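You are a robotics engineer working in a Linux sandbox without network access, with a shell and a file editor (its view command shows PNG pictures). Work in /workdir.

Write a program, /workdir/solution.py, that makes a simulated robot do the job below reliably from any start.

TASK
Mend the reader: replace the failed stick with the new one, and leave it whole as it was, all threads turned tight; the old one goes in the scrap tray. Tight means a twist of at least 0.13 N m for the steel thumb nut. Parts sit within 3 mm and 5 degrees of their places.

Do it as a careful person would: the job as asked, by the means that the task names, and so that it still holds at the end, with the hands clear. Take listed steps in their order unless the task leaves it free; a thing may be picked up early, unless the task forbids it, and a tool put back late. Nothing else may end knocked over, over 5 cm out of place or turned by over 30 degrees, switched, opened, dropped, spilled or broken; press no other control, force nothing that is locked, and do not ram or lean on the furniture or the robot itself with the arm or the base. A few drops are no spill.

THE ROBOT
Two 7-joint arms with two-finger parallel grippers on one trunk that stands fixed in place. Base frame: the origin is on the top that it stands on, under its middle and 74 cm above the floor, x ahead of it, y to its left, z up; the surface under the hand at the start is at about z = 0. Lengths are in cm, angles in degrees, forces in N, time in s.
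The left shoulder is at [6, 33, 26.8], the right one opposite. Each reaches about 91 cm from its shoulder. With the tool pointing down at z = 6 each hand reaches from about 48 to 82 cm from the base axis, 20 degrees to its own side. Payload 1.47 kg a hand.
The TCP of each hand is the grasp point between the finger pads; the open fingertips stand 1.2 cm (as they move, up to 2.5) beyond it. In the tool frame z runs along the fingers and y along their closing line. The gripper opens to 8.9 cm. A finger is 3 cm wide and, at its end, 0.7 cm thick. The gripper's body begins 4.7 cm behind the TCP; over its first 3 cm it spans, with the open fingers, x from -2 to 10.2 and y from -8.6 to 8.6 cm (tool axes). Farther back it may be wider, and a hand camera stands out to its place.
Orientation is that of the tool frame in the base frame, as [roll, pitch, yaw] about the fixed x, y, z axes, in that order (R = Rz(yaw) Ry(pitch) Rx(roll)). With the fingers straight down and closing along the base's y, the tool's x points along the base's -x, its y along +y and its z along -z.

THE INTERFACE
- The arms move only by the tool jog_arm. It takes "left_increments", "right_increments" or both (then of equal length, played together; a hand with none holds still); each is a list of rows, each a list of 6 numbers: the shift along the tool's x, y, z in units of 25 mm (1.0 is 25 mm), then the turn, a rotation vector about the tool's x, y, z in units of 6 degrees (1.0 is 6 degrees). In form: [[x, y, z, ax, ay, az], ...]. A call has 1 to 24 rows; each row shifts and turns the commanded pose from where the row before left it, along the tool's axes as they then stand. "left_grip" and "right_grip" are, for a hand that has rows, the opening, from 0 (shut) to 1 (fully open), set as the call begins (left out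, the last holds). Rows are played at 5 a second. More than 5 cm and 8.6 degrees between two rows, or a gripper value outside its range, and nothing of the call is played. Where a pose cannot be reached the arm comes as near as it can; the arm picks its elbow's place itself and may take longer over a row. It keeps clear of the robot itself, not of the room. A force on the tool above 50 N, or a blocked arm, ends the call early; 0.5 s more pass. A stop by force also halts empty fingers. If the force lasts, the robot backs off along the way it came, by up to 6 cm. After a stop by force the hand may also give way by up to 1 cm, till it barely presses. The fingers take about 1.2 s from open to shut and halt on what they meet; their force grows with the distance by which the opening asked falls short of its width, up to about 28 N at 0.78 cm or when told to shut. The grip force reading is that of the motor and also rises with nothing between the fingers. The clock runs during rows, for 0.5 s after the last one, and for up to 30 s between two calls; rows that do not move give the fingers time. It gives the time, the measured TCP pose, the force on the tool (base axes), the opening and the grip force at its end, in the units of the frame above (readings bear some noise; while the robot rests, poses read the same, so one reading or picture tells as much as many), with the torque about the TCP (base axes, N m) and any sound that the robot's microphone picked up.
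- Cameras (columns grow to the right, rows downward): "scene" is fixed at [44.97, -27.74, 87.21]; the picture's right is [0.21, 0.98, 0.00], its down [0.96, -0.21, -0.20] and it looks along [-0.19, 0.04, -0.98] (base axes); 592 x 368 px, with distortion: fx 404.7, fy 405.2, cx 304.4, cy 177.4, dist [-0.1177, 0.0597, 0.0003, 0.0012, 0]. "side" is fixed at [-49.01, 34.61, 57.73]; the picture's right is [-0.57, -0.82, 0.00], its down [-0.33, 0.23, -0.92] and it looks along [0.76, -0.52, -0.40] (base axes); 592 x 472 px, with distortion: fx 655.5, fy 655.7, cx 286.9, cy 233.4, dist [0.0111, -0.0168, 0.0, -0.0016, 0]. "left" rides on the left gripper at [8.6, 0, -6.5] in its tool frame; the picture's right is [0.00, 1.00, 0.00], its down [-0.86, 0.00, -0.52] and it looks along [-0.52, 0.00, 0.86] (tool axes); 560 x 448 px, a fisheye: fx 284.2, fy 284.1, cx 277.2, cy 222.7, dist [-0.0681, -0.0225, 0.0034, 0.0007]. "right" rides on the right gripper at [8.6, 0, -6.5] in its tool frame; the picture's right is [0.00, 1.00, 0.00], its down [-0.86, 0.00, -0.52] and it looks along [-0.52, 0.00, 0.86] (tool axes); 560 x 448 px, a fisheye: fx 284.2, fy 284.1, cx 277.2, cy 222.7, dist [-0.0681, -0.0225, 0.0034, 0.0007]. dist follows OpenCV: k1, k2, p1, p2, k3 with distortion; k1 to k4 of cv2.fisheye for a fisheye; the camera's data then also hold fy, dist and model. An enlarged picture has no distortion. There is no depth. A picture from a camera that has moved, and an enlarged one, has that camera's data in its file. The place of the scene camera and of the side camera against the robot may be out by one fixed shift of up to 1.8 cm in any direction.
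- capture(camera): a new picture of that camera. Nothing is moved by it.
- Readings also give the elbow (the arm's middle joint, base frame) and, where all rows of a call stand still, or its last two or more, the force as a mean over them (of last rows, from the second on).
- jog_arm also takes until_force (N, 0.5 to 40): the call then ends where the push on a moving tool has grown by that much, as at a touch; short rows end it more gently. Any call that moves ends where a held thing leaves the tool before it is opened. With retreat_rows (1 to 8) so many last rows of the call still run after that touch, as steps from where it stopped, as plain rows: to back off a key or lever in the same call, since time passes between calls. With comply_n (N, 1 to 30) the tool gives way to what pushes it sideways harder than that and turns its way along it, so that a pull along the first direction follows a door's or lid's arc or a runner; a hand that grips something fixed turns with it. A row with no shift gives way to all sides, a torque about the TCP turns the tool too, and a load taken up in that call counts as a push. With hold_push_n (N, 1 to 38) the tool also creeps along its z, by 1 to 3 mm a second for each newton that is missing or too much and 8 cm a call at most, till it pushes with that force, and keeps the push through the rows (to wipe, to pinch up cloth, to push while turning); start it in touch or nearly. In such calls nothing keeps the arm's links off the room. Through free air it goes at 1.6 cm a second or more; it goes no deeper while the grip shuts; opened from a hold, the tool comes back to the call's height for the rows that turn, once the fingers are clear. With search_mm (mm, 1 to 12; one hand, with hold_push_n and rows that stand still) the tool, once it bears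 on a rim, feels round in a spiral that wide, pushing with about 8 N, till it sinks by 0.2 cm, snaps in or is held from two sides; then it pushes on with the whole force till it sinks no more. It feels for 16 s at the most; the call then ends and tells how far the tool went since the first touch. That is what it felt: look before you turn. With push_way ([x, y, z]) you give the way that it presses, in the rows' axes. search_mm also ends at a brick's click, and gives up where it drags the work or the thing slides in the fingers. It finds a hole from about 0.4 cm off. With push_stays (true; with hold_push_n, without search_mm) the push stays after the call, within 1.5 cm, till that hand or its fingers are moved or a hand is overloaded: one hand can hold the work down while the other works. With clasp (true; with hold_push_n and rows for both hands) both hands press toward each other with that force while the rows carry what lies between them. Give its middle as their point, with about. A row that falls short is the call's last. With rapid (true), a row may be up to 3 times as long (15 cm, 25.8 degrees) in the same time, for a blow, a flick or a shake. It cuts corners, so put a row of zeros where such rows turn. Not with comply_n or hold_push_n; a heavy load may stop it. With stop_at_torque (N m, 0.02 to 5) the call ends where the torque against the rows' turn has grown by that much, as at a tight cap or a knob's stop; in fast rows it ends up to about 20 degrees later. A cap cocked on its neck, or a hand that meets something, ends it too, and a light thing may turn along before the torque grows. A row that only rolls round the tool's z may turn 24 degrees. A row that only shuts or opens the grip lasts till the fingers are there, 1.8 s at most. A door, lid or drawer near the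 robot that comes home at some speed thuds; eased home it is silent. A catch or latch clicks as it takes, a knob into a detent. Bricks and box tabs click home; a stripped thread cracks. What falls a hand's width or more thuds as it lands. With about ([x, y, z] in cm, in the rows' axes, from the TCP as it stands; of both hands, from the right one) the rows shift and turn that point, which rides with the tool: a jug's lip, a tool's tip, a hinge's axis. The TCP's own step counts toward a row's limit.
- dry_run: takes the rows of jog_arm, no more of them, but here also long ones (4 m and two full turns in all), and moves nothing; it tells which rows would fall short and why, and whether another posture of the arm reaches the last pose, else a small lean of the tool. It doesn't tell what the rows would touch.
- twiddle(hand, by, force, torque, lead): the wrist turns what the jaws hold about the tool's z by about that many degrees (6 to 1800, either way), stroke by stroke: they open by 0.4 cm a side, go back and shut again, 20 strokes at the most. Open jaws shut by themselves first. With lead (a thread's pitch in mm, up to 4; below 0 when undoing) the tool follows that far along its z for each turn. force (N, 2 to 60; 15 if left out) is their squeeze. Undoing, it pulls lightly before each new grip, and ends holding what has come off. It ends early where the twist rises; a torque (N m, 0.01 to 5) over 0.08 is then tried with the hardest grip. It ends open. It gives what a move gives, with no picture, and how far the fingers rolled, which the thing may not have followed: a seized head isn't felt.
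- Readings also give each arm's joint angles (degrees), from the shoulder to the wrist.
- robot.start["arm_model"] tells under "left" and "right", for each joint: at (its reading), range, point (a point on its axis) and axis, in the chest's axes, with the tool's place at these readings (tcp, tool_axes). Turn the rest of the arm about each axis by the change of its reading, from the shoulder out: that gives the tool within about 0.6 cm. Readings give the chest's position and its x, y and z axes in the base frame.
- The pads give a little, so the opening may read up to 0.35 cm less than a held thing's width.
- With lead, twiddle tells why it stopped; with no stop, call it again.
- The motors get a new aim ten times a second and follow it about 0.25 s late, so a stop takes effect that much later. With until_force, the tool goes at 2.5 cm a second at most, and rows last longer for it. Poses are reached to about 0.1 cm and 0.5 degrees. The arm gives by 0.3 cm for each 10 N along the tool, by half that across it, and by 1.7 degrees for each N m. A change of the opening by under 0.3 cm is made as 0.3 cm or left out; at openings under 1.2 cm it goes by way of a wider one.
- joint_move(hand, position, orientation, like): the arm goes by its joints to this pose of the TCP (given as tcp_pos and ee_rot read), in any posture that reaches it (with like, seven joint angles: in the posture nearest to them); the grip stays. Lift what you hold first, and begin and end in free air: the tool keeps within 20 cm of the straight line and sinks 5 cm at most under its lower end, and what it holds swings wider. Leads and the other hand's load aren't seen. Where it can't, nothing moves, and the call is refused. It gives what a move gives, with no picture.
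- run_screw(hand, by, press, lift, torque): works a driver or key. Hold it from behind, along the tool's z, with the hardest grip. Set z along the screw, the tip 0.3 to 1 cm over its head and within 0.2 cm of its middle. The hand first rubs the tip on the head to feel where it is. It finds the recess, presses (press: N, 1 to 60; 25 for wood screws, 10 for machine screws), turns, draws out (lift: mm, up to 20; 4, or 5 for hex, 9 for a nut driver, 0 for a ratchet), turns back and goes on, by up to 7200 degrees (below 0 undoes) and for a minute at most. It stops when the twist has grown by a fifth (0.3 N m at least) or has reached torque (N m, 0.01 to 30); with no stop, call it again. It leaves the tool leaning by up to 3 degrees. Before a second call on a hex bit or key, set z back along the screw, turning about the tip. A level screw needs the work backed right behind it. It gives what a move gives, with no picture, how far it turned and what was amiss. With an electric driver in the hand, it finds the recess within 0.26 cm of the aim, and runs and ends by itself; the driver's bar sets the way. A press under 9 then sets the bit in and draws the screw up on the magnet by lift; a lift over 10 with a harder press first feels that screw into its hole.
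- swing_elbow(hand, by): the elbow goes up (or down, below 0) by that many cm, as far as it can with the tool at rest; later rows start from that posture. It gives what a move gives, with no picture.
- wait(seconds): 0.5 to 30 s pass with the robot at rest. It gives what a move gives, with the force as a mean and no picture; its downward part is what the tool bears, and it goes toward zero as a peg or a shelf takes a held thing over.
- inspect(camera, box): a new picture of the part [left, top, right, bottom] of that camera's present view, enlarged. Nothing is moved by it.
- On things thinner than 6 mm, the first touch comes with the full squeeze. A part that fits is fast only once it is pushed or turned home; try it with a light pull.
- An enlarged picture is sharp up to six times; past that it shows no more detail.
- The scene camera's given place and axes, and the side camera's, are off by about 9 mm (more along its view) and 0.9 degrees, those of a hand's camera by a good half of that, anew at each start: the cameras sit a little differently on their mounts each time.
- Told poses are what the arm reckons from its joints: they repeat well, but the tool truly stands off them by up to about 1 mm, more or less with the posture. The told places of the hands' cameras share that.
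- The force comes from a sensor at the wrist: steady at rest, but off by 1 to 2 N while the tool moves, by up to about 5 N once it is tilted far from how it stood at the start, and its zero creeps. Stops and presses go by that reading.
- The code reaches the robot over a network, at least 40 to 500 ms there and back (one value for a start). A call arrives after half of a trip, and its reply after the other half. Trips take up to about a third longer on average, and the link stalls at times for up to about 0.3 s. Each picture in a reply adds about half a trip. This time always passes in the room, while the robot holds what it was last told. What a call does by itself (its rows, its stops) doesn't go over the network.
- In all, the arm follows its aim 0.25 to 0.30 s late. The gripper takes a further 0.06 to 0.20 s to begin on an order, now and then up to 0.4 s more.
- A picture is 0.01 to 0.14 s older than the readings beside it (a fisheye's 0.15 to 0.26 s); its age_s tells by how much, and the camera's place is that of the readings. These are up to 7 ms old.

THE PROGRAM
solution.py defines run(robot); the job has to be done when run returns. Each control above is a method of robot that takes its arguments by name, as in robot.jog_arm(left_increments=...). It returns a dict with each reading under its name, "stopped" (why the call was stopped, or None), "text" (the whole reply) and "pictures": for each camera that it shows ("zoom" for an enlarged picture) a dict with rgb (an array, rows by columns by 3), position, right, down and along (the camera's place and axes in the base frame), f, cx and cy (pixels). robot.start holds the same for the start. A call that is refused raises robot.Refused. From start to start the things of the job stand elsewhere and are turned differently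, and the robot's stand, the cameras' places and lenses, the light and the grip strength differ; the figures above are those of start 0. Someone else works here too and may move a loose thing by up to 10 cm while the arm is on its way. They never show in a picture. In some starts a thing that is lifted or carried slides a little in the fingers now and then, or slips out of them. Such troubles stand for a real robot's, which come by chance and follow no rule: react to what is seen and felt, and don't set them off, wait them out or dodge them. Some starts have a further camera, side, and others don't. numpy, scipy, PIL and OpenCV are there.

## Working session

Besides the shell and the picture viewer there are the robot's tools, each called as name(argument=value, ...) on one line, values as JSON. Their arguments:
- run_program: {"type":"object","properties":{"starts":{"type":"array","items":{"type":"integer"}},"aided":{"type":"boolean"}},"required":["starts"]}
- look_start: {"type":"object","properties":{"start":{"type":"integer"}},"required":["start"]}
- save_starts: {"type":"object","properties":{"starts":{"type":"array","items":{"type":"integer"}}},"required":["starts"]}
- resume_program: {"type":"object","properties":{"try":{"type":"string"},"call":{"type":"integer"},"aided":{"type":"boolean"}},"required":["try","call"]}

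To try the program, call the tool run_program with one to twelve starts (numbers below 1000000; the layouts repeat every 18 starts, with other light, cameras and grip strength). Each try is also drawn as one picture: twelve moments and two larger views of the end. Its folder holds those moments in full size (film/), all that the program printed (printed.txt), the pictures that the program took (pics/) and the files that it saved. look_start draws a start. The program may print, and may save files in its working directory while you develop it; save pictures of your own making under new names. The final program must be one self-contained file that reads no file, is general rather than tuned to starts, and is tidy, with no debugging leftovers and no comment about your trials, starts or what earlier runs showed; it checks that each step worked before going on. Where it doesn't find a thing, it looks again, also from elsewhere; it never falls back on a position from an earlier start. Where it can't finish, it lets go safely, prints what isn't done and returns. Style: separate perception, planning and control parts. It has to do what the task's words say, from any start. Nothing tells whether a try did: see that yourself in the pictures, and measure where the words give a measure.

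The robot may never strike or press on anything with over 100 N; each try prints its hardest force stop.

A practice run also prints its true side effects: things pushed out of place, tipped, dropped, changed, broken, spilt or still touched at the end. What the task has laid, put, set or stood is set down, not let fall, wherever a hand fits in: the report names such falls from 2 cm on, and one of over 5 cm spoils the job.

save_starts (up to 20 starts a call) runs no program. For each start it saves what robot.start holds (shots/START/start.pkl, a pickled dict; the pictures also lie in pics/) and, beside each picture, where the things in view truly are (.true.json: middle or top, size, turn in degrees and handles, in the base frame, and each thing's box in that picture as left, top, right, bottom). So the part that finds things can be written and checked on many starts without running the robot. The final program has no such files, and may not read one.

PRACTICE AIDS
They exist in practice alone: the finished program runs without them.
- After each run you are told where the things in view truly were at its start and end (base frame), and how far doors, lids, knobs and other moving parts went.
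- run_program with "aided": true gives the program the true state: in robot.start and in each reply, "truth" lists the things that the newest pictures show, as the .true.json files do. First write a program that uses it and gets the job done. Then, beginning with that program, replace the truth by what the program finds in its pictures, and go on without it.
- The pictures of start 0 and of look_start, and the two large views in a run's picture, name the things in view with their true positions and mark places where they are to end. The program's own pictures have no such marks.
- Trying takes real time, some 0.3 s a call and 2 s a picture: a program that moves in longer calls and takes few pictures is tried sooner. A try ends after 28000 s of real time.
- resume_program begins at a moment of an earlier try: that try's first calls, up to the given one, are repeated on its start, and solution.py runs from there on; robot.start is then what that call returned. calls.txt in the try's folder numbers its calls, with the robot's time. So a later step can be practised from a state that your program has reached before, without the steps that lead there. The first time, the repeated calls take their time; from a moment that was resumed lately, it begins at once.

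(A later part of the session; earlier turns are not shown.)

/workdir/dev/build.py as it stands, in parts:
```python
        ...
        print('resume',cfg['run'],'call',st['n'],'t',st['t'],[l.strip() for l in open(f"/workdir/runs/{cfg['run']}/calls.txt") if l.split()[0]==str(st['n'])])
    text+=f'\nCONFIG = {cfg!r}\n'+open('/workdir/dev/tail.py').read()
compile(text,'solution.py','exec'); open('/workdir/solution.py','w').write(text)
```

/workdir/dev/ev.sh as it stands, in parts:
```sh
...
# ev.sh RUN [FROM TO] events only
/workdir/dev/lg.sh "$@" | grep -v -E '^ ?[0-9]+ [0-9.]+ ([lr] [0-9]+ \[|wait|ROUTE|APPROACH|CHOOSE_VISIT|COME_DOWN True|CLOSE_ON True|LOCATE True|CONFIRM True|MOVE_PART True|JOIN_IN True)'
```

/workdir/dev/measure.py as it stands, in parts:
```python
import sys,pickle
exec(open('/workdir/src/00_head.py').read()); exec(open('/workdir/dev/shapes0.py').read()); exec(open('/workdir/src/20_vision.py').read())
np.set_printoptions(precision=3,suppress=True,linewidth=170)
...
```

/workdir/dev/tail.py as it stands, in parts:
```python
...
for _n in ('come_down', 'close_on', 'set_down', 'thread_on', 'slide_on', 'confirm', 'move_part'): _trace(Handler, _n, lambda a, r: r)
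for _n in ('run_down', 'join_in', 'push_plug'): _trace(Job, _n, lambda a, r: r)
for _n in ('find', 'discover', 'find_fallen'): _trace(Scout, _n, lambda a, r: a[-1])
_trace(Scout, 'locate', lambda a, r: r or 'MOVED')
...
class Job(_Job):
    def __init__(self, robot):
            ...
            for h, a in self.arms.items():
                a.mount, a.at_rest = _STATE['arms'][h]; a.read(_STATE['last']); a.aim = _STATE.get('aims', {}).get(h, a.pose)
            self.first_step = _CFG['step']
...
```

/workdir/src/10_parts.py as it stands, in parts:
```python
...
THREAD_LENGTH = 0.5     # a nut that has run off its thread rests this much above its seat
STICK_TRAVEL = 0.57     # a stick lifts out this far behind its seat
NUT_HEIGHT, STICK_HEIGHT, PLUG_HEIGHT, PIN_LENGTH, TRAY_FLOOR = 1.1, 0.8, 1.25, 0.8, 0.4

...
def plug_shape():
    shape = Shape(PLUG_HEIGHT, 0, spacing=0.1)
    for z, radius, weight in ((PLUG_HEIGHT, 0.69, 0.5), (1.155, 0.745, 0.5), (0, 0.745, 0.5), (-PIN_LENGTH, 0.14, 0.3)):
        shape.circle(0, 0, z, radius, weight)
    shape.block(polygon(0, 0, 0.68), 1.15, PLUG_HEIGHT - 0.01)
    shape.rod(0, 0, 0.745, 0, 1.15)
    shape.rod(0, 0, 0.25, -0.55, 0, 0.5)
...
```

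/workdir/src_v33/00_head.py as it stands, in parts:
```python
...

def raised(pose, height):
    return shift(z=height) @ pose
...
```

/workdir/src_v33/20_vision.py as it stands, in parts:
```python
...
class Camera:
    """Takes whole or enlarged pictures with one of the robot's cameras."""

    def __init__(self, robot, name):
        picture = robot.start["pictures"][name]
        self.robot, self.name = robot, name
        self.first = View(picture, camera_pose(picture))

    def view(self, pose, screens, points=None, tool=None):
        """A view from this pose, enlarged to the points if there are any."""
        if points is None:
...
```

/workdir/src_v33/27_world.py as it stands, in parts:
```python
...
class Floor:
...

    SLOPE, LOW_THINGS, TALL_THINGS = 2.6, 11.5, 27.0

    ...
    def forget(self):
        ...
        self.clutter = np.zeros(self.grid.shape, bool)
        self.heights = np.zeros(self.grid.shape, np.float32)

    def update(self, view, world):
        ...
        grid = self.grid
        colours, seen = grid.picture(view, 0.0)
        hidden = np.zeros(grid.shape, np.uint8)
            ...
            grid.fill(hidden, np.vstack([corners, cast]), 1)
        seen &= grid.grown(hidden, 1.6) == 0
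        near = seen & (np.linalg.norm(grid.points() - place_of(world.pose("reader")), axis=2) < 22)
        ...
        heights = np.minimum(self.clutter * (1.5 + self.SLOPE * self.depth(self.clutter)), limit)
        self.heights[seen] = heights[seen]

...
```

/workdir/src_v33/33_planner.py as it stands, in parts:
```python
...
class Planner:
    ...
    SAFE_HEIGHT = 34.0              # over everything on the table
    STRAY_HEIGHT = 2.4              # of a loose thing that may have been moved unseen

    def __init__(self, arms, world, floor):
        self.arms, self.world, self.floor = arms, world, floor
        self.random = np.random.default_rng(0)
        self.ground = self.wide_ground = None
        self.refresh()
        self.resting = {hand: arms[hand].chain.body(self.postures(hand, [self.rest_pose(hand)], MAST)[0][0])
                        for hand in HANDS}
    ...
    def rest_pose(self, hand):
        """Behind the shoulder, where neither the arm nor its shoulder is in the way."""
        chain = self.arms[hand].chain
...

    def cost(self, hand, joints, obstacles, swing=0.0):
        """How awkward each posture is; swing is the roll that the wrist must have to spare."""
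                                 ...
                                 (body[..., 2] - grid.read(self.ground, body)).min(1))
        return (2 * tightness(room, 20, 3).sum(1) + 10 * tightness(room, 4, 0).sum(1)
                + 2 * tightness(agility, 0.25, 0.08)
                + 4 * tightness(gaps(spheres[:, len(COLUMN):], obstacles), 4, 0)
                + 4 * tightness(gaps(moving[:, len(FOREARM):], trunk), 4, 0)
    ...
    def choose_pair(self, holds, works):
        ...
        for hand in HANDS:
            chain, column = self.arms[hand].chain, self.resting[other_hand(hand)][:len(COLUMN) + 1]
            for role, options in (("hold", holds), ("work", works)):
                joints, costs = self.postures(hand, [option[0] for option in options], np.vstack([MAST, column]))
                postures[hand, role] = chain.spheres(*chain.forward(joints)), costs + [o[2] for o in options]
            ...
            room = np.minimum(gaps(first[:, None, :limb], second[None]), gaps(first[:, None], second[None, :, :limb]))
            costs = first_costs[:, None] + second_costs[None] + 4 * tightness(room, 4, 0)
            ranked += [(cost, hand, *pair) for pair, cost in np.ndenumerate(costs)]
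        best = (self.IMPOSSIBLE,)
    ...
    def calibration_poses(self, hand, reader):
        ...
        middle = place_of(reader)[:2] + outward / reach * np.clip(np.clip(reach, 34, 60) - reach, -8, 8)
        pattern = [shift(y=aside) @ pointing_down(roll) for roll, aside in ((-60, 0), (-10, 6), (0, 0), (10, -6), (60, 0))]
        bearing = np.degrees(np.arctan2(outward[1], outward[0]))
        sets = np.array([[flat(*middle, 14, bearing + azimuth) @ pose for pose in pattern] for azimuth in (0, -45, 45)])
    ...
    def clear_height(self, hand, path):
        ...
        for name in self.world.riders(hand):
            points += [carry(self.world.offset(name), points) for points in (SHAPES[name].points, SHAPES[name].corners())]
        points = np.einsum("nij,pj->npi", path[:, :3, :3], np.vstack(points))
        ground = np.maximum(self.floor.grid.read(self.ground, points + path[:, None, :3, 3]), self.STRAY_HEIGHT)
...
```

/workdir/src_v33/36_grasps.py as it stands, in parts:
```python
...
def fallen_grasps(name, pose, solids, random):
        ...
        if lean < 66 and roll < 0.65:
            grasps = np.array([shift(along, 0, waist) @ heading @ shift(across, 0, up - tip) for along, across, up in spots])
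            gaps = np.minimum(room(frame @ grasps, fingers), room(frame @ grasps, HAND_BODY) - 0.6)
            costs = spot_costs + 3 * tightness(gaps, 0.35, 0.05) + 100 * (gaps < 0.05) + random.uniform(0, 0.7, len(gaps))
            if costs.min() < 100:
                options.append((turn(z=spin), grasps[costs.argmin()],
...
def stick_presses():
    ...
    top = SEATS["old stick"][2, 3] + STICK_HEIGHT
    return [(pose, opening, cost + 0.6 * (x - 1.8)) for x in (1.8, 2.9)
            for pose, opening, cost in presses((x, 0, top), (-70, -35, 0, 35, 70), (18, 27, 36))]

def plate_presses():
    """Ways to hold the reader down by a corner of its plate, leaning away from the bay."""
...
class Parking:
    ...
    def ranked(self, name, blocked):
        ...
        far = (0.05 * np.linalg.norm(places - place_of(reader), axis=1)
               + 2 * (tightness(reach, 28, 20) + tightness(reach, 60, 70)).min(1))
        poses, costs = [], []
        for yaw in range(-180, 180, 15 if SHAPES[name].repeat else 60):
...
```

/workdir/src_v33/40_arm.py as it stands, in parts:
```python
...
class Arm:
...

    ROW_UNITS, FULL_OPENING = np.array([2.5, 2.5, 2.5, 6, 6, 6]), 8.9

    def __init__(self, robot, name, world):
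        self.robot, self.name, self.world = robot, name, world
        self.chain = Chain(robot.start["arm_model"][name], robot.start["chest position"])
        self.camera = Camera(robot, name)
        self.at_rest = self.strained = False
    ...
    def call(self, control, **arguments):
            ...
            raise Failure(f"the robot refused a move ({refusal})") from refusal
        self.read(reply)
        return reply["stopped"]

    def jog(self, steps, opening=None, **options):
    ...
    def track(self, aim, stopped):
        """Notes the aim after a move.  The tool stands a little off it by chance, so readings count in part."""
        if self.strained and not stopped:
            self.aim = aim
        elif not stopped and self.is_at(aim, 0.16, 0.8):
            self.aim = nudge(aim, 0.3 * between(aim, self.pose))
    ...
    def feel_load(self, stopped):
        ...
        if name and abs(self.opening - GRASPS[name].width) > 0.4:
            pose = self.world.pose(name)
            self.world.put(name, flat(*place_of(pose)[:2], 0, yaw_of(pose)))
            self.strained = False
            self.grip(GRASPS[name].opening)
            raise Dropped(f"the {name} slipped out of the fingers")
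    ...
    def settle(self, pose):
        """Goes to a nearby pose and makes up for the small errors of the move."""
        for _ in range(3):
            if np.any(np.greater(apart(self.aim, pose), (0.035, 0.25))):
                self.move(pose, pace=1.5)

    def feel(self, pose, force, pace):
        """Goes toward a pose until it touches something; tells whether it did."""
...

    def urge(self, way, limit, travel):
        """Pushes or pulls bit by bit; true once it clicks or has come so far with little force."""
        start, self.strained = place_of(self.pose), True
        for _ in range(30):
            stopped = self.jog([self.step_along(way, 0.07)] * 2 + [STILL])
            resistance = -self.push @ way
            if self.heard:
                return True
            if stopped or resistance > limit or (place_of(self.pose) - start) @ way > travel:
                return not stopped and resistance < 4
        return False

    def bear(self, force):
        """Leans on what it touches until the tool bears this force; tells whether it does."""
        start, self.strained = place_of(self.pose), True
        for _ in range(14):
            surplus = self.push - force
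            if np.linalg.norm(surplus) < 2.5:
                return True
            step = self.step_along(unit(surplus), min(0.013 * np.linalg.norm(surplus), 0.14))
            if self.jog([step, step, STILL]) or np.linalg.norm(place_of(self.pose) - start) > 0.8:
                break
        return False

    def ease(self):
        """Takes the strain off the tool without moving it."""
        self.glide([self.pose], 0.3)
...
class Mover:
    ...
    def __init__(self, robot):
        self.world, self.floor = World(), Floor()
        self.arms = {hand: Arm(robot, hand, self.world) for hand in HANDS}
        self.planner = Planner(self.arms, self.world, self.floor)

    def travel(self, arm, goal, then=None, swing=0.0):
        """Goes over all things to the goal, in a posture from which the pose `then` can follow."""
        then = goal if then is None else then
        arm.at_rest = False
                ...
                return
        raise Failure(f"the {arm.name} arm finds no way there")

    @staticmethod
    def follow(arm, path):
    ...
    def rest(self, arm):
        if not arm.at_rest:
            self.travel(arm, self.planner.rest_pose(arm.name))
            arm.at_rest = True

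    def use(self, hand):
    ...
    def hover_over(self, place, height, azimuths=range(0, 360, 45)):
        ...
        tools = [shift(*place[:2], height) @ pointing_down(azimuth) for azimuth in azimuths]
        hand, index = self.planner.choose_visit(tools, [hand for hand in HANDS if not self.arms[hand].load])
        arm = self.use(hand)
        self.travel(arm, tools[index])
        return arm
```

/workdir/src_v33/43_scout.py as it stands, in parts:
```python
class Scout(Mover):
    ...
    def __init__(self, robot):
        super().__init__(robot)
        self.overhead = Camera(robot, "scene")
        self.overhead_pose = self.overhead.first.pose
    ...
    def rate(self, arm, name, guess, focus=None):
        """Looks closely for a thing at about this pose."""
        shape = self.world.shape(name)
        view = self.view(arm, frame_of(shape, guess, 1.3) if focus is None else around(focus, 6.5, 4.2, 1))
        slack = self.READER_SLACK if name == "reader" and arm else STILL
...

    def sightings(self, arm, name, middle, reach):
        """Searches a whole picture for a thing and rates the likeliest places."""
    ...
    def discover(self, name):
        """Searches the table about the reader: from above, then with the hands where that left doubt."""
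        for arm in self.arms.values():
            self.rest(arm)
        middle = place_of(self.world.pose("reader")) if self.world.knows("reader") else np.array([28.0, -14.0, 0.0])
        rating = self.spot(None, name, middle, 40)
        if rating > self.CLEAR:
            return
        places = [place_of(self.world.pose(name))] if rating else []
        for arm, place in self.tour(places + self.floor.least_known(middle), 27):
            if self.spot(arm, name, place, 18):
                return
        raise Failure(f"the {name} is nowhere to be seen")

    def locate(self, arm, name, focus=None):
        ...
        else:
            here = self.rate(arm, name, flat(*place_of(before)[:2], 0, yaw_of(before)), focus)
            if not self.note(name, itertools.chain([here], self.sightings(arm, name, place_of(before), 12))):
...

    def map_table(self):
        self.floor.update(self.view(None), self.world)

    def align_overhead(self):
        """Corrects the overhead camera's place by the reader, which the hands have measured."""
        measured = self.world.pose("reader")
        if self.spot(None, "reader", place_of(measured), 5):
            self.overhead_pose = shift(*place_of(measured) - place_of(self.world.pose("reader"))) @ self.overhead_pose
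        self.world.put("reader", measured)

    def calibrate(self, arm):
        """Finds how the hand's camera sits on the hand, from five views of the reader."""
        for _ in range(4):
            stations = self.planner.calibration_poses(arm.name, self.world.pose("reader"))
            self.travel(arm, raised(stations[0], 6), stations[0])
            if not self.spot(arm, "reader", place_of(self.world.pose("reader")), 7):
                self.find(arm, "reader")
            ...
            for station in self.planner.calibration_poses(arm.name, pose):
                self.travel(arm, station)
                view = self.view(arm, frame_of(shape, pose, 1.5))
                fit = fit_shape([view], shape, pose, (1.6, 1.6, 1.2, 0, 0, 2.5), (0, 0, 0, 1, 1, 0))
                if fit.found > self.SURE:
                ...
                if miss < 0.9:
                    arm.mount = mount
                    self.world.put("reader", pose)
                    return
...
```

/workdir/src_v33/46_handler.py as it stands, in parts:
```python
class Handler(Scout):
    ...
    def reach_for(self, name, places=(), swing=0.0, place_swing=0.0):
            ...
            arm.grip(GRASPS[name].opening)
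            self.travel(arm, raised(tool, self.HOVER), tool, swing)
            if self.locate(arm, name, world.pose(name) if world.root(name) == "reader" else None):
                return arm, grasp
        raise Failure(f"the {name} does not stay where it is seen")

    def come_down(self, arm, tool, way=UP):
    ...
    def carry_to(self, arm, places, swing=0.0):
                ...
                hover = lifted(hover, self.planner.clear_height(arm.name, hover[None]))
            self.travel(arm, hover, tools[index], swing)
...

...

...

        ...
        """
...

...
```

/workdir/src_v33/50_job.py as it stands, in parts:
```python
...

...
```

```bash
cd /workdir && sed -i 's/^for p in \[.*/for p in [(1.23,.735,.68,.09),(1.225,.74,.68,.09),(1.225,.74,.68,.1),(1.23,.74,.68,.1),(1.225,.745,.68,.09),(1.22,.745,.685,.09),(1.23,.735,.675,.1)]:/' dev/t_plug3.py && python3 dev/t_plug3.py
```

```text
{'name': 'retaining plug', 'centre': [34.9, -11.0, 4.3], 'size': [1.5, 1.5, 2.1], 'yaw': -101.0, 'tilt': 1, 'foot_top_z': [3.3, 5.4]}
(1.23, 0.735, 0.68, 0.09) rating 0.82  along-ray err 0.00 +- 0.07  vs nominal 0.01 +- 0.11  tilt err mean 0.6 max 1.2
(1.225, 0.74, 0.68, 0.09) rating 0.81  along-ray err 0.00 +- 0.06  vs nominal 0.01 +- 0.10  tilt err mean 0.6 max 1.1
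(1.225, 0.74, 0.68, 0.1) rating 0.80  along-ray err -0.00 +- 0.07  vs nominal 0.00 +- 0.11  tilt err mean 0.8 max 3.3
(1.23, 0.74, 0.68, 0.1) rating 0.80  along-ray err 0.02 +- 0.08  vs nominal 0.02 +- 0.11  tilt err mean 0.8 max 2.7
(1.225, 0.745, 0.68, 0.09) rating 0.82  along-ray err -0.00 +- 0.09  vs nominal 0.00 +- 0.12  tilt err mean 0.7 max 1.6
(1.22, 0.745, 0.685, 0.09) rating 0.81  along-ray err -0.00 +- 0.07  vs nominal 0.00 +- 0.10  tilt err mean 0.7 max 3.4
(1.23, 0.735, 0.675, 0.1) rating 0.80  along-ray err -0.01 +- 0.09  vs nominal -0.01 +- 0.12  tilt err mean 1.0 max 5.4
```

```bash
cd /workdir && n=$(grep -E "passed its limit" runs/033_start32/log.txt | head -1 | awk '{print $1}'); dev/lg.sh 033_start32 $((n-8)) $((n+12)) | grep -v -E "ROUTE|APPROACH|LOCATE" | cut -c1-260; n=$(grep -E "passed its limit" runs/033_start25/log.txt | head -1 | awk '{print $1}'); echo; dev/lg.sh 033_start25 $((n-8)) $((n+8)) | grep -v -E "ROUTE|APPROACH|LOCATE" | cut -c1-260; grep "passed its limit" runs/033_start25/calls.txt runs/033_start32/calls.txt | cut -c1-500
```

```text
 379 691.2 l 8 [-0.01 -0.08 3.12 -0.03 -0.11 -0.15] force=6 -> [31.99, 7.72, 6.92] [179.9, 14.9, 73.4] F [0.6, 0.0, 0.3] T [0.01, 0.1, -0.02] w 2.64 
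 380 693.3 l 7 [-0.01 0.02 2.39 0.02 -0.06 -0.06] force=5 -> [31.88, 7.13, 4.59] [179.8, 14.9, 73.4] F [0.6, 0.0, 0.2] T [0.01, 0.1, -0.02] w 2.64 
 380 693.3 COME_DOWN True
 381 694.9 l 1 [0 0 0 0 0 0] grip=0.47 -> [31.87, 7.15, 4.6] [179.8, 14.9, 73.4] F [0.3, 0.0, 0.2] T [0.0, 0.08, -0.03] w 1.48 
 381 694.9 CLOSE_ON True
 381 694.9 JOIN_IN True
 382 696.1 l 3 [-0.04 0 -0.14 0 0 0] -> [31.86, 7.15, 4.6] [179.8, 14.8, 73.4] F [1.3, -0.3, -3.1] T [0.02, 0.06, -0.02] w 1.48 
 383 697.5 l 3 [-0.04 0 -0.14 0 0 0] -> [31.86, 7.14, 4.61] [179.7, 14.7, 73.4] F [3.1, -1.4, -8.9] T [0.04, 0.0, 0.0] w 1.48 
 384 698.8 l 3 [-0.04 0 -0.14 0 0 0] -> [31.85, 7.14, 4.61] [179.7, 14.7, 73.4] F [4.2, -2.2, -11.5] T [0.05, -0.02, 0.0] w 1.48 
 385 700.1 l 3 [-0.04 0 -0.14 0 0 0] -> [31.78, 7.18, 4.6] [179.8, 14.8, 73.6] F [4.4, -3.1, -15.5] T [0.1, -0.05, 0.04] w 1.48 
 386 701.4 l 3 [-0.04 0 -0.14 0 0 0] -> [31.71, 7.2, 4.62] [-180.0, 14.8, 73.6] F [3.3, -2.7, -16.7] T [0.13, -0.02, 0.02] w 1.48 
 387 702.9 l 3 [-0.04 0 -0.14 0 0 0] -> [31.97, 6.97, 5.34] [179.6, 14.9, 73.4] F [-0.4, 1.3, 13.0] T [-0.12, 0.19, -0.04] w 1.52 HEARD pop STOP row 3 (right hand): the force on the tool passed its limit at 50 N (the readings are 
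 387 702.9 URGE (True, [('left', ([-1. , 1.3, 12.7])), ('right', ([0.1, 2.2, 30.2]))])
 388 704.8 l 6 [-0.08 -0.14 -0.87 0.2 0 0] force=8 -> [31.63, 7.31, 5.57] [180.0, 14.7, 73.6] F [0.5, -0.1, 0.0] T [0.01, 0.09, -0.02] w 1.48 
 389 706.3 l 4 [0.24 -0.28 0.59 0.15 0.2 -0.19] -> [31.51, 7.39, 5.33] [-179.8, 14.9, 73.7] F [0.6, 0.8, 8.6] T [-0.03, 0.09, -0.01] w 1.48 
 390 708.4 r 7 [-0.96 -0.78 -1.12 1.33 -0.51 -0.53] -> [30.1, 0.03, 6.55] [-177.1, 28.2, -69.9] F [-0.2, -1.2, -0.3] T [0.2, -0.02, -0.04] w 0.0 
 391 710.7 r 8 [-0.93 -0.62 -9.15 1.08 -0.73 -0.77] -> [31.4, -3.36, 15.08] [-175.7, 28.7, -69.3] F [-0.2, -1.1, -0.3] T [0.19, -0.03, -0.04] w 0.0 q [20 -16 19 151 50 42 72] 
 391 710.7 PRINT Could not pull the plug: the right arm did not get there (out of reach).
 391 710.7 Traceback (most recent call last):
 392 716.5 l 24 [-4.23 -0.19 -28.03 -0.02 14.7 -0.12] -> [31.43, 7.42, 33.42] [-179.7, -0.2, 73.8] F [0.6, -0.2, 0.1] T [0.02, 0.09, 0.0] w 1.48 q [31 -23 11 122 4 82 115] 
 393 716.5 REFUSED joint_move it found no way there; nothing moved
 394 717.8 joint l 1 [0 0 0 0 0 0] -> [31.49, 7.42, 34.0] [-179.9, -0.2, 73.8] F [0.5, 0.1, 0.3] T [-0.02, 0.07, -0.01] w 1.48 q [43 -23 2 121 1 82 118] 
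 395 717.8 REFUSED joint_move it found no way there; nothing moved
 396 721.6 l 17 [-12.96 5.49 -0.03 -0.03 -0.06 0.21] -> [33.15, -6.3, 34.04] [179.8, 0.3, 73.3] F [0.8, 0.2, 0.1] T [-0.04, 0.12, -0.01] w 1.48 q [46 -1 10 99 0 81 128] 
 397 721.6 REFUSED joint_move it found no way there; nothing moved
 398 723.2 l 24 [-6.72 11.51 24.71 0.17 -13.27 -0.22] -> [33.16, -6.26, 34.01] [179.8, 0.3, 73.4] F [0.6, 0.0, 0.4] T [0.0, 0.1, -0.01] w 1.48 q [46 -1 10 99 0 81 128] 
 399 724.1 l 5 [-0.07 1.05 3.28 0.01 -1.21 -0.02] -> [33.17, -6.25, 33.89] [179.8, 0.3, 73.4] F [0.6, 0.0, 0.3] T [0.0, 0.1, -0.01] w 1.48 

 390 702.6 l 3 [0 0 -0.14 0 0 0] -> [34.96, 0.47, 4.37] [-179.8, -0.2, 116.3] F [1.7, -2.1, -8.2] T [-0.1, -0.01, 0.03] w 1.48 
 391 703.9 l 3 [0 0 -0.14 0 0 0] -> [34.96, 0.47, 4.37] [-179.8, -0.2, 116.3] F [2.6, -3.0, -10.4] T [-0.11, -0.01, 0.03] w 1.48 
 392 705.1 l 3 [0 0 -0.14 0 0 0] -> [34.96, 0.47, 4.37] [-179.8, -0.2, 116.3] F [3.4, -4.0, -13.1] T [-0.12, -0.03, 0.03] w 1.48 
 393 706.5 l 3 [0 0 -0.14 0 0 0] -> [34.93, 0.45, 4.4] [-179.8, -0.2, 116.3] F [4.6, -5.8, -17.3] T [-0.15, -0.07, 0.04] w 1.48 
 394 707.7 l 3 [0 0 -0.14 0 0 0] -> [34.93, 0.46, 4.49] [-179.8, -0.3, 116.2] F [3.7, -6.2, -17.7] T [-0.13, -0.01, 0.03] w 1.48 
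 395 709.0 l 3 [0 0 -0.14 0 0 0] -> [34.95, 0.44, 4.57] [-179.8, -0.3, 116.2] F [4.0, -6.5, -18.7] T [-0.14, -0.02, 0.03] w 1.48 
 396 710.3 l 3 [0 0 -0.14 0 0 0] -> [34.95, 0.41, 4.69] [-179.9, -0.2, 116.2] F [5.8, -6.9, -20.0] T [-0.18, -0.07, 0.01] w 1.48 
 397 711.6 l 3 [0 0 -0.14 0 0 0] -> [34.96, 0.42, 4.79] [-179.8, -0.3, 116.1] F [4.6, -7.1, -20.2] T [-0.16, -0.05, 0.01] w 1.48 
 398 712.7 l 3 [0 0 -0.14 0 0 0] -> [34.91, 0.41, 5.12] [-179.7, -0.2, 116.3] F [0.1, 0.3, 0.5] T [-0.07, 0.02, 0.01] w 1.48 HEARD pop STOP row 3 (right hand): the force on the tool passed its limit at 68 N (the readings are from 
 398 712.7 URGE (True, [('left', ([-0.2, -0.3, 0])), ('right', ([-1.6, 3.5, 29.2]))])
 399 714.6 l 6 [0.03 0.08 -0.85 0 0 0] force=8 -> [35.02, 0.51, 5.9] [-179.7, -0.2, 116.3] F [0.5, 0.7, 0.4] T [-0.12, 0.09, 0.02] w 1.48 
 400 715.7 l 2 [0.01 0.06 0.07 0 0 0] -> [35.01, 0.51, 5.88] [-179.7, -0.2, 116.3] F [0.5, 0.4, 0.4] T [-0.07, 0.09, 0.02] w 1.48 
 401 717.8 r 7 [-0.93 -0.73 -1.04 0.83 0.09 -1.05] -> [38.82, -6.12, 6.4] [-177.3, 36.0, -61.3] F [0.0, -0.1, -0.6] T [0.03, 0.0, 0.01] w 0.0 
 402 720.1 r 8 [-0.88 -0.56 -9.06 0.45 0.27 -0.9] -> [41.17, -10.15, 14.21] [-176.3, 35.6, -60.5] F [0.1, 0.1, -0.5] T [0.01, 0.02, 0.02] w 0.0 q [19 1 -2 135 44 57 50] 
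 403 723.9 r 14 [-6.59 -0.62 -18.31 -3.58 35.59 -1.15] -> [41.08, -10.22, 34.0] [-179.6, 0.2, -60.6] F [0.4, 0.4, -0.3] T [-0.09, 0.05, 0.01] w 0.0 q [20 -12 11 111 3 80 91] 
 404 728.2 joint r 1 [0 0 0 0 0 0] -> [-22.53, -49.42, 33.96] [-179.8, 0.0, -150.0] F [0.5, -0.1, -0.4] T [-0.01, 0.07, 0.01] w 0.0 q [-146 -29 -3 126 -1 83 1] 
 405 734.0 l 24 [3.92 -3.91 -2.53 -0.55 0.39 104.95] -> [32.69, 6.59, 8.44] [-179.9, -0.3, 11.0] F [0.0, 0.4, 0.4] T [-0.06, 0.01, 0.01] w 1.48 q [64 -3 -19 147 -2 36 58] 
 406 738.3 l 18 [-3.24 -2.67 1.59 -0.4 0.08 74.96] -> [30.7, 10.72, 6.84] [180.0, -0.1, -63.7] F [0.0, 0.3, 0.6] T [-0.06, 0.02, 0.01] w 1.48 q [70 -9 -29 156 -8 32 -16] 
```

```bash
cd /workdir && cat > /tmp/e2.py <<'EOF'
exec(open('/workdir/dev/ed.py').read())
# ---- parts
sub('10_parts.py','1.1, 0.8, 1.25, 0.8, 0.4','1.1, 0.8, 1.225, 0.8, 0.4')
sub('10_parts.py','((PLUG_HEIGHT, 0.69, 0.5), (1.155, 0.745, 0.5), (0, 0.745, 0.5), (-PIN_LENGTH, 0.14, 0.3))','((PLUG_HEIGHT, 0.68, 0.5), (1.135, 0.74, 0.5), (0, 0.74, 0.5), (-PIN_LENGTH, 0.14, 0.3))')
sub('10_parts.py','polygon(0, 0, 0.68), 1.15, PLUG_HEIGHT - 0.01','polygon(0, 0, 0.67), 1.135, PLUG_HEIGHT - 0.01')
sub('10_parts.py','shape.rod(0, 0, 0.745, 0, 1.15)','shape.rod(0, 0, 0.74, 0, 1.13)')
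sub('10_parts.py','''STICK_TRAVEL = 0.57 ''','''PLUG_PROUD = 0.16       # a plug that has not snapped in stands this much above its seat
STICK_TRAVEL = 0.57 ''')
sub('00_head.py','''def raised(pose, height):''','''def levelled(pose):
    """The pose set upright on the table."""
    return flat(*place_of(pose)[:2], 0, yaw_of(pose))


def raised(pose, height):''')
# ---- camera doubt
sub('20_vision.py','''    """Takes whole or enlarged pictures with one of the robot's cameras."""

    def __init__(self, robot, name):
        picture = robot.start["pictures"][name]
        self.robot, self.name = robot, name
''','''    """Takes whole or enlarged pictures with one of the robot's cameras.

    doubt: how far its told place may be off along its view, as long as it is not calibrated.
    """

    def __init__(self, robot, name, doubt):
        picture = robot.start["pictures"][name]
        self.robot, self.name, self.doubt = robot, name, doubt
''')
sub('43_scout.py','Camera(robot, "scene")','Camera(robot, "scene", doubt=3.0)')
sub('40_arm.py','Camera(robot, name)','Camera(robot, name, doubt=1.2)')
between('43_scout.py','        shape = self.world.shape(name)\n        view = self.view(arm, frame_of(shape, guess, 1.3)','    def sightings(','''        shape, doubt = self.world.shape(name), (arm.camera if arm else self.overhead).doubt
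        view = self.view(arm, frame_of(shape, guess, 1.3) if focus is None else around(focus, 6.5, 4.2, 1))
        slack = self.READER_SLACK if name == "reader" and arm else STILL
        if doubt:
            slack = (0, 0, doubt / 2, 1, 1, 0)
        ray = unit(place_of(guess) - view.eye)
        return best_of(identify(view, shape, shift(*depth * ray) @ guess, self.all_but(name), slack)
                       for depth in {0, -0.6 * doubt, 0.6 * doubt})

''')
sub('43_scout.py','''        rating = self.spot(None, name, middle, 40)
        if rating > self.CLEAR:
            return
        places = [place_of(self.world.pose(name))] if rating else []
        for arm, place in self.tour(places + self.floor.least_known(middle), 27):
            if self.spot(arm, name, place, 18):
                return
        raise Failure(f"the {name} is nowhere to be seen")
''','''        rating = self.spot(None, name, middle, 40)
        if rating < self.CLEAR:
            places = ([place_of(self.world.pose(name))] if rating else []) + self.floor.least_known(middle)
            if not any(self.spot(arm, name, place, 18) for arm, place in self.tour(places, 27)):
                raise Failure(f"the {name} is nowhere to be seen")
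        self.world.put(name, levelled(self.world.pose(name)))
''')
sub('43_scout.py','''        for arm in self.arms.values():
            self.rest(arm)
        middle''','''        self.clear_view()
        middle''')
sub('43_scout.py','flat(*place_of(before)[:2], 0, yaw_of(before))','levelled(before)')
between('43_scout.py','    def map_table(self):','    def calibrate(','''    def map_table(self):
        self.clear_view()
        self.floor.forget()
        self.floor.update(self.view(None), self.world)

    def align_overhead(self):
        """Corrects the overhead camera's place by the reader, which the hands have measured."""
        self.clear_view()
        measured = self.world.pose("reader")
        if self.spot(None, "reader", place_of(measured), 6):
            seen = flat(*place_of(self.world.pose("reader")), yaw_of(self.world.pose("reader")))
            if near("reader", measured, seen, 6, 3):
                self.overhead_pose, self.overhead.doubt = measured @ inverse(seen) @ self.overhead_pose, 0.0
        self.world.put("reader", measured)

''')
sub('43_scout.py','''                self.travel(arm, station)
                view = self.view(arm, frame_of(shape, pose, 1.5))
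''','''                if not self.travel(arm, station):
                    continue
                view = self.view(arm, frame_of(shape, pose, 1.5))
''')
sub('43_scout.py','arm.mount = mount\n','arm.mount, arm.camera.doubt = mount, 0.0\n')
sub('50_job.py','''        self.rest(self.arms[HANDS[0]])
        self.align_overhead()''','''        self.align_overhead()''')
sub('50_job.py','''        self.floor.forget()
''','')
# ---- floor
sub('27_world.py','SLOPE, LOW_THINGS, TALL_THINGS = 2.6, 11.5, 27.0','SLOPE, UNSEEN_THINGS, LOW_THINGS, TALL_THINGS = 2.6, 5.5, 11.5, 27.0')
sub('27_world.py','self.heights = np.zeros(self.grid.shape, np.float32)','self.heights = np.full(self.grid.shape, self.UNSEEN_THINGS, np.float32)')
sub('27_world.py','colours, seen = grid.picture(view, 0.0)','colours, shown = grid.picture(view, 0.0)')
sub('27_world.py','seen &= grid.grown(hidden, 1.6) == 0','seen = shown & (grid.grown(hidden, 1.6) == 0)')
sub('27_world.py','self.heights[seen] = heights[seen]','self.heights[shown] = heights[shown]')
# ---- planner
sub('33_planner.py','''moved unseen
''','''moved unseen
    SHYNESS = 2.0                   # the robot keeps an arm so far from the other one
''')
sub('33_planner.py','''        self.ground = self.wide_ground = None
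''','''        self.ground = self.wide_ground = None
        self.dead_ends = {hand: [] for hand in HANDS}      # tool poses that a hand failed to get to
''')
between('33_planner.py','        """Behind the shoulder, where','    def cost(','''        """Behind the shoulder, and so far out that the elbow leans away from the table."""
        chain = self.arms[hand].chain
        return shift(*chain.shoulder[:2], self.SAFE_HEIGHT) @ turn(z=-150 * chain.side) @ shift(52) @ pointing_down(0)

    def obstacles(self, hand, other_at_rest=True):
        other = self.arms[other_hand(hand)]
        body = self.resting[other.name] if other_at_rest else other.chain.body(other.joints)
        return np.vstack([MAST, body[:-len(HAND)] + [0, 0, 0, self.SHYNESS], body[-len(HAND):]])

''')
sub('33_planner.py','''        return (2 * tightness(room, 20, 3).sum(1) + 10 * tightness(room, 4, 0).sum(1)
                + 2 * tightness(agility, 0.25, 0.08)
''','''        dead_ends = sum(1 * (np.linalg.norm((tools - pose)[:, :3] * [5, 0, 0, 1], axis=(1, 2)) < 4)
                        for pose in self.dead_ends[hand])
        return (2 * tightness(room, 20, 3).sum(1) + 10 * tightness(room, 4, 0).sum(1) + 10 * dead_ends
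                + 2 * tightness(agility, 0.25, 0.08) + 2 * tightness(joints[:, 3], 72, 45)
''')
sub('33_planner.py','''            chain, column = self.arms[hand].chain, self.resting[other_hand(hand)][:len(COLUMN) + 1]
''','''            chain, fixed = self.arms[hand].chain, self.obstacles(hand)[:len(MAST) + len(COLUMN) + 1]
''')
sub('33_planner.py','[option[0] for option in options], np.vstack([MAST, column]))','[option[0] for option in options], fixed)')
sub('33_planner.py','4 * tightness(room, 4, 0)\n','4 * tightness(room - self.SHYNESS, 3, -1)\n')
sub('33_planner.py','''        pattern = [shift(y=aside) @ pointing_down(roll) for roll, aside in ((-60, 0), (-10, 6), (0, 0), (10, -6), (60, 0))]
''','''        pattern = [shift(y=y) @ pointing_down(roll) for roll, y in ((-60, 0), (-10, 6), (0, 0), (10, -6), (60, 0))]
''')
sub('33_planner.py','''            points += [carry(self.world.offset(name), points) for points in (SHAPES[name].points, SHAPES[name].corners())]
''','''            points.append(carry(self.world.offset(name), np.vstack([SHAPES[name].points, SHAPES[name].corners()])))
''')
# ---- parking, grasps
sub('36_grasps.py','''               + 2 * (tightness(reach, 28, 20) + tightness(reach, 60, 70)).min(1))
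''','''               + 2 * (tightness(reach, 28, 20) + tightness(reach, 60, 70)).min(1)       # easy for one hand
               + (tightness(reach, 24, 14) + tightness(reach, 60, 74)).max(1)           # and better for both
               + 2 * tightness(np.linalg.norm(places, axis=1), 20, 12))                 # away from the trunk
''')
sub('36_grasps.py','''            grasps = np.array([shift(along, 0, waist) @ heading @ shift(across, 0, up - tip) for along, across, up in spots])
''','''            grasps = np.array([shift(along, 0, waist) @ heading @ shift(x, 0, up - tip) for along, x, up in spots])
''')
sub('36_grasps.py','''            costs = spot_costs + 3 * tightness(gaps, 0.35, 0.05) + 100 * (gaps < 0.05) + random.uniform(0, 0.7, len(gaps))
''','''            costs = spot_costs + random.uniform(0, 0.7, len(gaps))
            costs += 3 * tightness(gaps, 0.35, 0.05) + 100 * (gaps < 0.05)
''')
between('36_grasps.py','    return [(pose, opening, cost + 0.6 * (x - 1.8))','def plate_presses','''    return [(pose, opening, cost + tipping) for x, tipping in ((1.0, 0), (1.8, 0.5), (2.9, 2))
            for pose, opening, cost in presses((x, 0, top), (-70, -35, 0, 35, 70), (18, 27, 36))]


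def plug_presses():
    """Ways to press on the plug's head."""
    head = carry(SEATS["plug"], (0, 0, PLUG_HEIGHT + PLUG_PROUD))
    leaning = presses(head, (0, 90, 180, 270), (12,))
    return presses(head, (0,), (0,)) + [(pose, opening, cost + 1.5) for pose, opening, cost in leaning]


''')
# ---- arm
sub('40_arm.py','''    def __init__(self, robot, name, world):
        self.robot, self.name, self.world = robot, name, world
''','''    def __init__(self, robot, name, world, arms):
        self.robot, self.name, self.world, self.arms = robot, name, world, arms
''')
sub('40_arm.py','''6, 6, 6]), 8.9
''','''6, 6, 6]), 8.9
    GIVE = 0.045    # cm for each N
''')
sub('40_arm.py','''        self.read(reply)
        return reply["stopped"]
''','''        for arm in self.arms.values():
            arm.read(reply)
            if reply["stopped"] and arm.strained:       # a stop gives both arms a new aim
                arm.aim = shift(*-self.GIVE * arm.push) @ arm.pose
        return reply["stopped"]
''')
sub('40_arm.py','''        if self.strained and not stopped:
            self.aim = aim
''','''        if self.strained:
            self.aim = self.aim if stopped else aim
''')
sub('40_arm.py','''            pose = self.world.pose(name)
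            self.world.put(name, flat(*place_of(pose)[:2], 0, yaw_of(pose)))
            self.strained = False
''','''            self.world.put(name, levelled(self.world.pose(name)))
            self.strained = False
''')
between('40_arm.py','    def urge(self','    def ease(self','''    def urge(self, way, limit, travel):
        """Pushes or pulls bit by bit and gives way sideways; true once it clicks or has come so far with ease."""
        start, bearing, self.strained = place_of(self.pose), self.push, True
        for _ in range(30):
            sideways = np.cross(way, np.cross(self.push - bearing, way))
            stopped = self.jog([self.step_along(way + sideways / 6, 0.07)] * 2 + [STILL])
            resistance = -self.push @ way
            if self.heard:
                return True
            if stopped or resistance > limit or (place_of(self.pose) - start) @ way > travel:
                return not stopped and resistance < 4
        return False

    def bear(self, force):
        """Leans on what it touches until the tool bears this force or there is a click; tells whether it came to that."""
        start, self.strained = place_of(self.pose), True
        for _ in range(16):
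            surplus = self.push - force
            if np.linalg.norm(surplus) < 2.5 or self.heard:
                return True
            step = self.step_along(unit(surplus), min(0.013 * np.linalg.norm(surplus), 0.14))
            if self.jog([step, step, STILL]) or np.linalg.norm(place_of(self.pose) - start) > 0.8:
                break
        return False

''')
sub('40_arm.py','''"""Leans on what it touches until the tool bears this force or there is a click; tells whether it came to that."""''','''"""Leans on what it touches; true once the tool bears this force, or at a click."""''')
sub('40_arm.py','''        self.arms = {hand: Arm(robot, hand, self.world) for hand in HANDS}
''','''        self.arms = {}
        self.arms.update({hand: Arm(robot, hand, self.world, self.arms) for hand in HANDS})
''')
sub('40_arm.py','''in a posture from which the pose `then` can follow."""
        then =''','''in a posture from which `then` can follow; true if it got there."""
        then =''')
sub('40_arm.py','''                return
        raise Failure(f"the {arm.name} arm finds no way there")
''','''                return True
        self.planner.dead_ends[arm.name].append(then)
        return False
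''')
sub('40_arm.py','''        if not arm.at_rest:
            self.travel(arm, self.planner.rest_pose(arm.name))
            arm.at_rest = True
''','''        if not arm.at_rest and not self.travel(arm, self.planner.rest_pose(arm.name)):
            raise Failure(f"the {arm.name} arm finds no way back")
        arm.at_rest = True

    def clear_view(self):
        for arm in self.arms.values():
            self.rest(arm)
''')
sub('40_arm.py','''        hand, index = self.planner.choose_visit(tools, [hand for hand in HANDS if not self.arms[hand].load])
        arm = self.use(hand)
        self.travel(arm, tools[index])
        return arm''','''        for _ in range(3):
            hand, index = self.planner.choose_visit(tools, [hand for hand in HANDS if not self.arms[hand].load])
            if self.travel(self.use(hand), tools[index]):
                return self.arms[hand]
        raise Unreachable("no hand finds a way there")''')
# ---- handler
sub('46_handler.py','''            self.travel(arm, raised(tool, self.HOVER), tool, swing)
            if self.locate(arm, name, world.pose(name) if world.root(name) == "reader" else None):
                return arm, grasp
        raise Failure(f"the {name} does not stay where it is seen")
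''','''            focus = world.pose(name) if world.root(name) == "reader" else None
            if self.travel(arm, raised(tool, self.HOVER), tool, swing) and self.locate(arm, name, focus):
                return arm, grasp
        raise Unreachable(f"no hand gets over the {name}")
''')
sub('46_handler.py','''            self.travel(arm, hover, tools[index], swing)
            focus = world.at(place) if place.parent == "reader" and not long_part else None
            if place.parent is None or self.locate(arm, place.parent, focus):
                self.check_load(arm)
                return place
        raise Failure(f"the place for the {name} does not stay where it is seen")
''','''            focus = world.at(place) if place.parent == "reader" and not long_part else None
            arrived = self.travel(arm, hover, tools[index], swing)
            if arrived and (place.parent is None or self.locate(arm, place.parent, focus)):
                self.check_load(arm)
                return place
        raise Unreachable(f"the hand does not get over the place for the {name}")
''')
sub('46_handler.py','''"""Lowers the load until it stands at this pose, or the fingers touch just short of it; tells whether it went."""''','''"""Lowers the load to this pose, or until the fingers touch just short of it; tells whether it went."""''')
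sub('46_handler.py','''            places += [Place(None, spots[k] @ rest, 4 + costs[k]) for k in np.argsort(costs)[:8] for rest in LYING[name]]
''','''            places += [Place(None, spots[k] @ rest, 4 + costs[k])
                       for k in np.argsort(costs)[:8] for rest in LYING[name]]
''')
between('46_handler.py','        """Puts a part in one of its places, or aside if none','    def confirm(','''        """Puts a part in one of its places, or aside if none is given.

        A part that fell, or that no hand brings there in one go, is first put aside.
        lower: brings an arm's load down to a pose and tells whether it went.
        """
        detour = False
        for _ in range(9):
            try:
                if places is None or detour or name in self.fallen:
                    detour = not self.move_part(name, self.refuges(name), self.put_aside)
                    if places is None and not detour:
                        return
                elif self.move_part(name, places, lower, swing):
                    return
            except Dropped as drop:
                print(f"Trouble: {drop}; looking for it.")
                self.find_fallen(name)
            except Unreachable as trouble:
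                print(f"Trouble: {trouble}; trying another way.")
                detour = True
        raise Failure(f"the {name} does not go into its place")

''')
# ---- job
sub('50_job.py','PLUG_HOLDS, STICK_HOLDS = (31, 35, 38), (25, 32, 36) ','PLUG_HOLDS, STICK_HOLDS = (36, 38, 40), (25, 32, 36) ')
sub('50_job.py','''        self.travel(arm, tool @ shift(z=-5.5), tool)
        return self.locate(arm, "reader")
''','''        return self.travel(arm, tool @ shift(z=-5.5), tool) and self.locate(arm, "reader")
''')
sub('50_job.py','raise Failure("the reader does not stay where it is seen")','raise Failure("the hands do not get to their places at the reader")')
sub('50_job.py','self.comes_free(arm):\n                arm.grip(NUT','self.light_pull(arm) < 1.6:\n                arm.grip(NUT')
sub('50_job.py','''    def comes_free(arm):
        """Pulls lightly at what the jaws hold, and lets it down again."""''','''    def light_pull(arm):
        """Pulls lightly at what the jaws hold and lets it down again; gives the force that it withstood."""''')
sub('50_job.py','return pull < 1.6','return pull')
between('50_job.py','    def fit_plug(self):','    def slide_stick(','''    def fit_plug(self):
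        """Stands the plug in its hole and presses it home; without a click it has to withstand a light pull."""
        places = [Place("reader", raised(SEATS["plug"], PLUG_PROUD) @ turn(z=yaw), abs(yaw) / 40)
                  for yaw in (0, -20, 20)]
        for _ in range(3):
            self.transfer("plug", places, functools.partial(self.slide_on, depth=PIN_LENGTH - PLUG_PROUD))
            if self.press_plug() or self.plug_holds():
                return self.world.put("plug", SEATS["plug"], "reader")
        raise Failure("the plug does not go home")

    def press_plug(self):
        """Presses on the plug with shut fingers; tells whether it clicked."""
        poses, _, costs = map(np.array, zip(*plug_presses()))
        for _ in range(4):
            hand, index = self.planner.choose_visit(self.world.pose("reader") @ poses, extra=costs)
            arm = self.use(hand)
            if self.stand_by(arm, poses[index], 0.0):
                self.press_down(arm, self.world.pose("reader") @ poses[index], 39 * UP)
                clicked = bool(arm.heard)
                arm.ease()
                arm.rise(self.HOVER)
                return clicked
        return False

    def plug_holds(self):
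        arm, grasp = self.reach_for("plug")
        holds = (self.come_down(arm, self.world.pose("plug") @ grasp) and self.close_on(arm, GRASPS["plug"])
                 and self.light_pull(arm) > 2.5)
        arm.grip(GRASPS["plug"].opening)
        arm.rise(self.HOVER)
        return holds

''')
sub('50_job.py','''            if way > 0:
                worker.bear(4 * UP)
            worker.urge(way * self.world.pose("reader")[:3, 0], force + 3, travel)
''','''            tool, along = worker.pose, way * self.world.pose("reader")[:3, 0]
            if way > 0:
                worker.bear(4 * UP)
            if worker.urge(along, force + 3, travel) and way < 0:
                worker.ease()
                worker.feel(shift(*travel * along) @ tool, 4, 0.1)
''')
sub('50_job.py','(0.7, 0.15, 0.2, 0, 2, 0)','(0.7, 0.15, 0, 0, 0, 1.5)')
between('50_job.py','''        for force in self.STICK_HOLDS:
            if self.stick_gap("old stick")''','    def seat_stick(','''        for force in self.STICK_HOLDS:
            self.slide_stick("old stick", -1, max(STICK_TRAVEL - self.stick_gap("old stick"), 0.1), force)
            if self.stick_gap("old stick") > STICK_TRAVEL - 0.14:
                return
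        raise Failure("the old stick does not leave its socket")

''')
between('50_job.py','''        self.look_over("reader")
        for arm in self.arms.values():
            self.rest(arm)''','def run(robot):','''        self.look_over("reader")
        self.clear_view()

    def let_go(self):
        """Sets down what is still held, if need be where the hand is, and takes the hands away."""
        for arm in sorted(self.arms.values(), key=lambda arm: bool(arm.load)):
            with contextlib.suppress(Failure):
                if arm.load:
                    self.transfer(arm.load)
            with contextlib.suppress(Failure):
                if arm.load:
                    arm.feel(raised(arm.pose, -arm.pose[2, 3]), 4, 0.4)
                    self.release(arm, Place(None, self.world.pose(arm.load)))
                elif not arm.at_rest:
                    arm.ease()
                    arm.grip(arm.opening + 1.2)
                    arm.glide([arm.pose @ shift(z=-8)], 1.0)
        with contextlib.suppress(Failure):
            self.clear_view()


''')
# ---- dev tail
sub('/workdir/dev/tail.py',"'join_in', 'push_plug')","'join_in', 'press_plug', 'plug_holds')")
sub('/workdir/dev/tail.py',"a.mount, a.at_rest = _STATE['arms'][h];","a.mount, a.at_rest = _STATE['arms'][h]; a.camera.doubt = self.overhead.doubt = 0;")
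sub('/workdir/dev/tail.py',"for _n in ('find', 'discover'","_trace(Mover, 'travel', lambda a, r: r or 'BLOCKED')\nfor _n in ('find', 'discover'")
EOF
python3 /tmp/e2.py && sed -i 's/|JOIN_IN True)/|JOIN_IN True|TRAVEL True)/' dev/ev.sh && python3 dev/build.py final && python3 dev/undefined.py; awk 'length>120{print FILENAME": "FNR}' src/*.py; cat dev/t_fgrasp.py
```

```text
undefined {}
attrs set()
unused []
long lines []
exec(open('/workdir/dev/views.py').read())
for f in sorted(glob.glob('/workdir/src/[45]*.py')): exec(compile(open(f).read(),f,'exec'))
run='runs/031_start21'
class R:
    start=pickle.load(open(run+'/start.pkl','rb'))
job=Job(R); st=pickle.load(open(run+'/state_10.pkl','rb'))
job.world.places.update(st['places']); job.floor.__dict__.update(st['floor'])
W=job.world; print({k:(v[0],place_of(v[1])) for k,v in W.places.items()})
def plan(name,pose):
    old=W.places[name]
    W.put(name,pose); job.fallen={name:[]}
    t=time.time(); places=job.refuges(name); t1=time.time()
    options=job.ways_to_hold(name,places); t2=time.time()
    hand,index=job.planner.choose_visit([W.pose(name)@s@g for s,g,_ in options],goals=lambda k:job.goals(places,options[k][1]),extra=np.array([c for *_,c in options]))
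    s,g,c=options[index]; tool=W.pose(name)@s@g
    tools,costs=job.goals(places,g); k=np.argmin(costs+job.planner.ease_of(tools))
    print(name,len(options),hand,f'cost {c:.1f}','tool z',tool[:3,2],'x',tool[:3,0],'at',place_of(tool),'in part',between(np.eye(4),g),'| place',places[k].parent,place_of(W.at(places[k])),'lean',round(lean_of(W.at(places[k]))),'tool z',tools[k][:3,2],f'cost {costs[k]:.1f}',f'{t1-t:.1f} {t2-t1:.1f} {time.time()-t2:.1f}s')
    W.places[name]=old
plan('old stick',flat(24.38,.95,2.0,-115.4))
for yaw in (0,90,200):
    plan('plug',flat(16,4,0,yaw)@LYING['plug'][0])
    plan('first nut',flat(16,4,0,yaw)@LYING['first nut'][0])
plan('plug',flat(16,4,0,0)@rests_of('plug')[2])
plan('first nut',flat(16,4,0,0))
plan('hood',flat(14,2,0,80)); plan('heat sink',flat(14,2,0,80))
```

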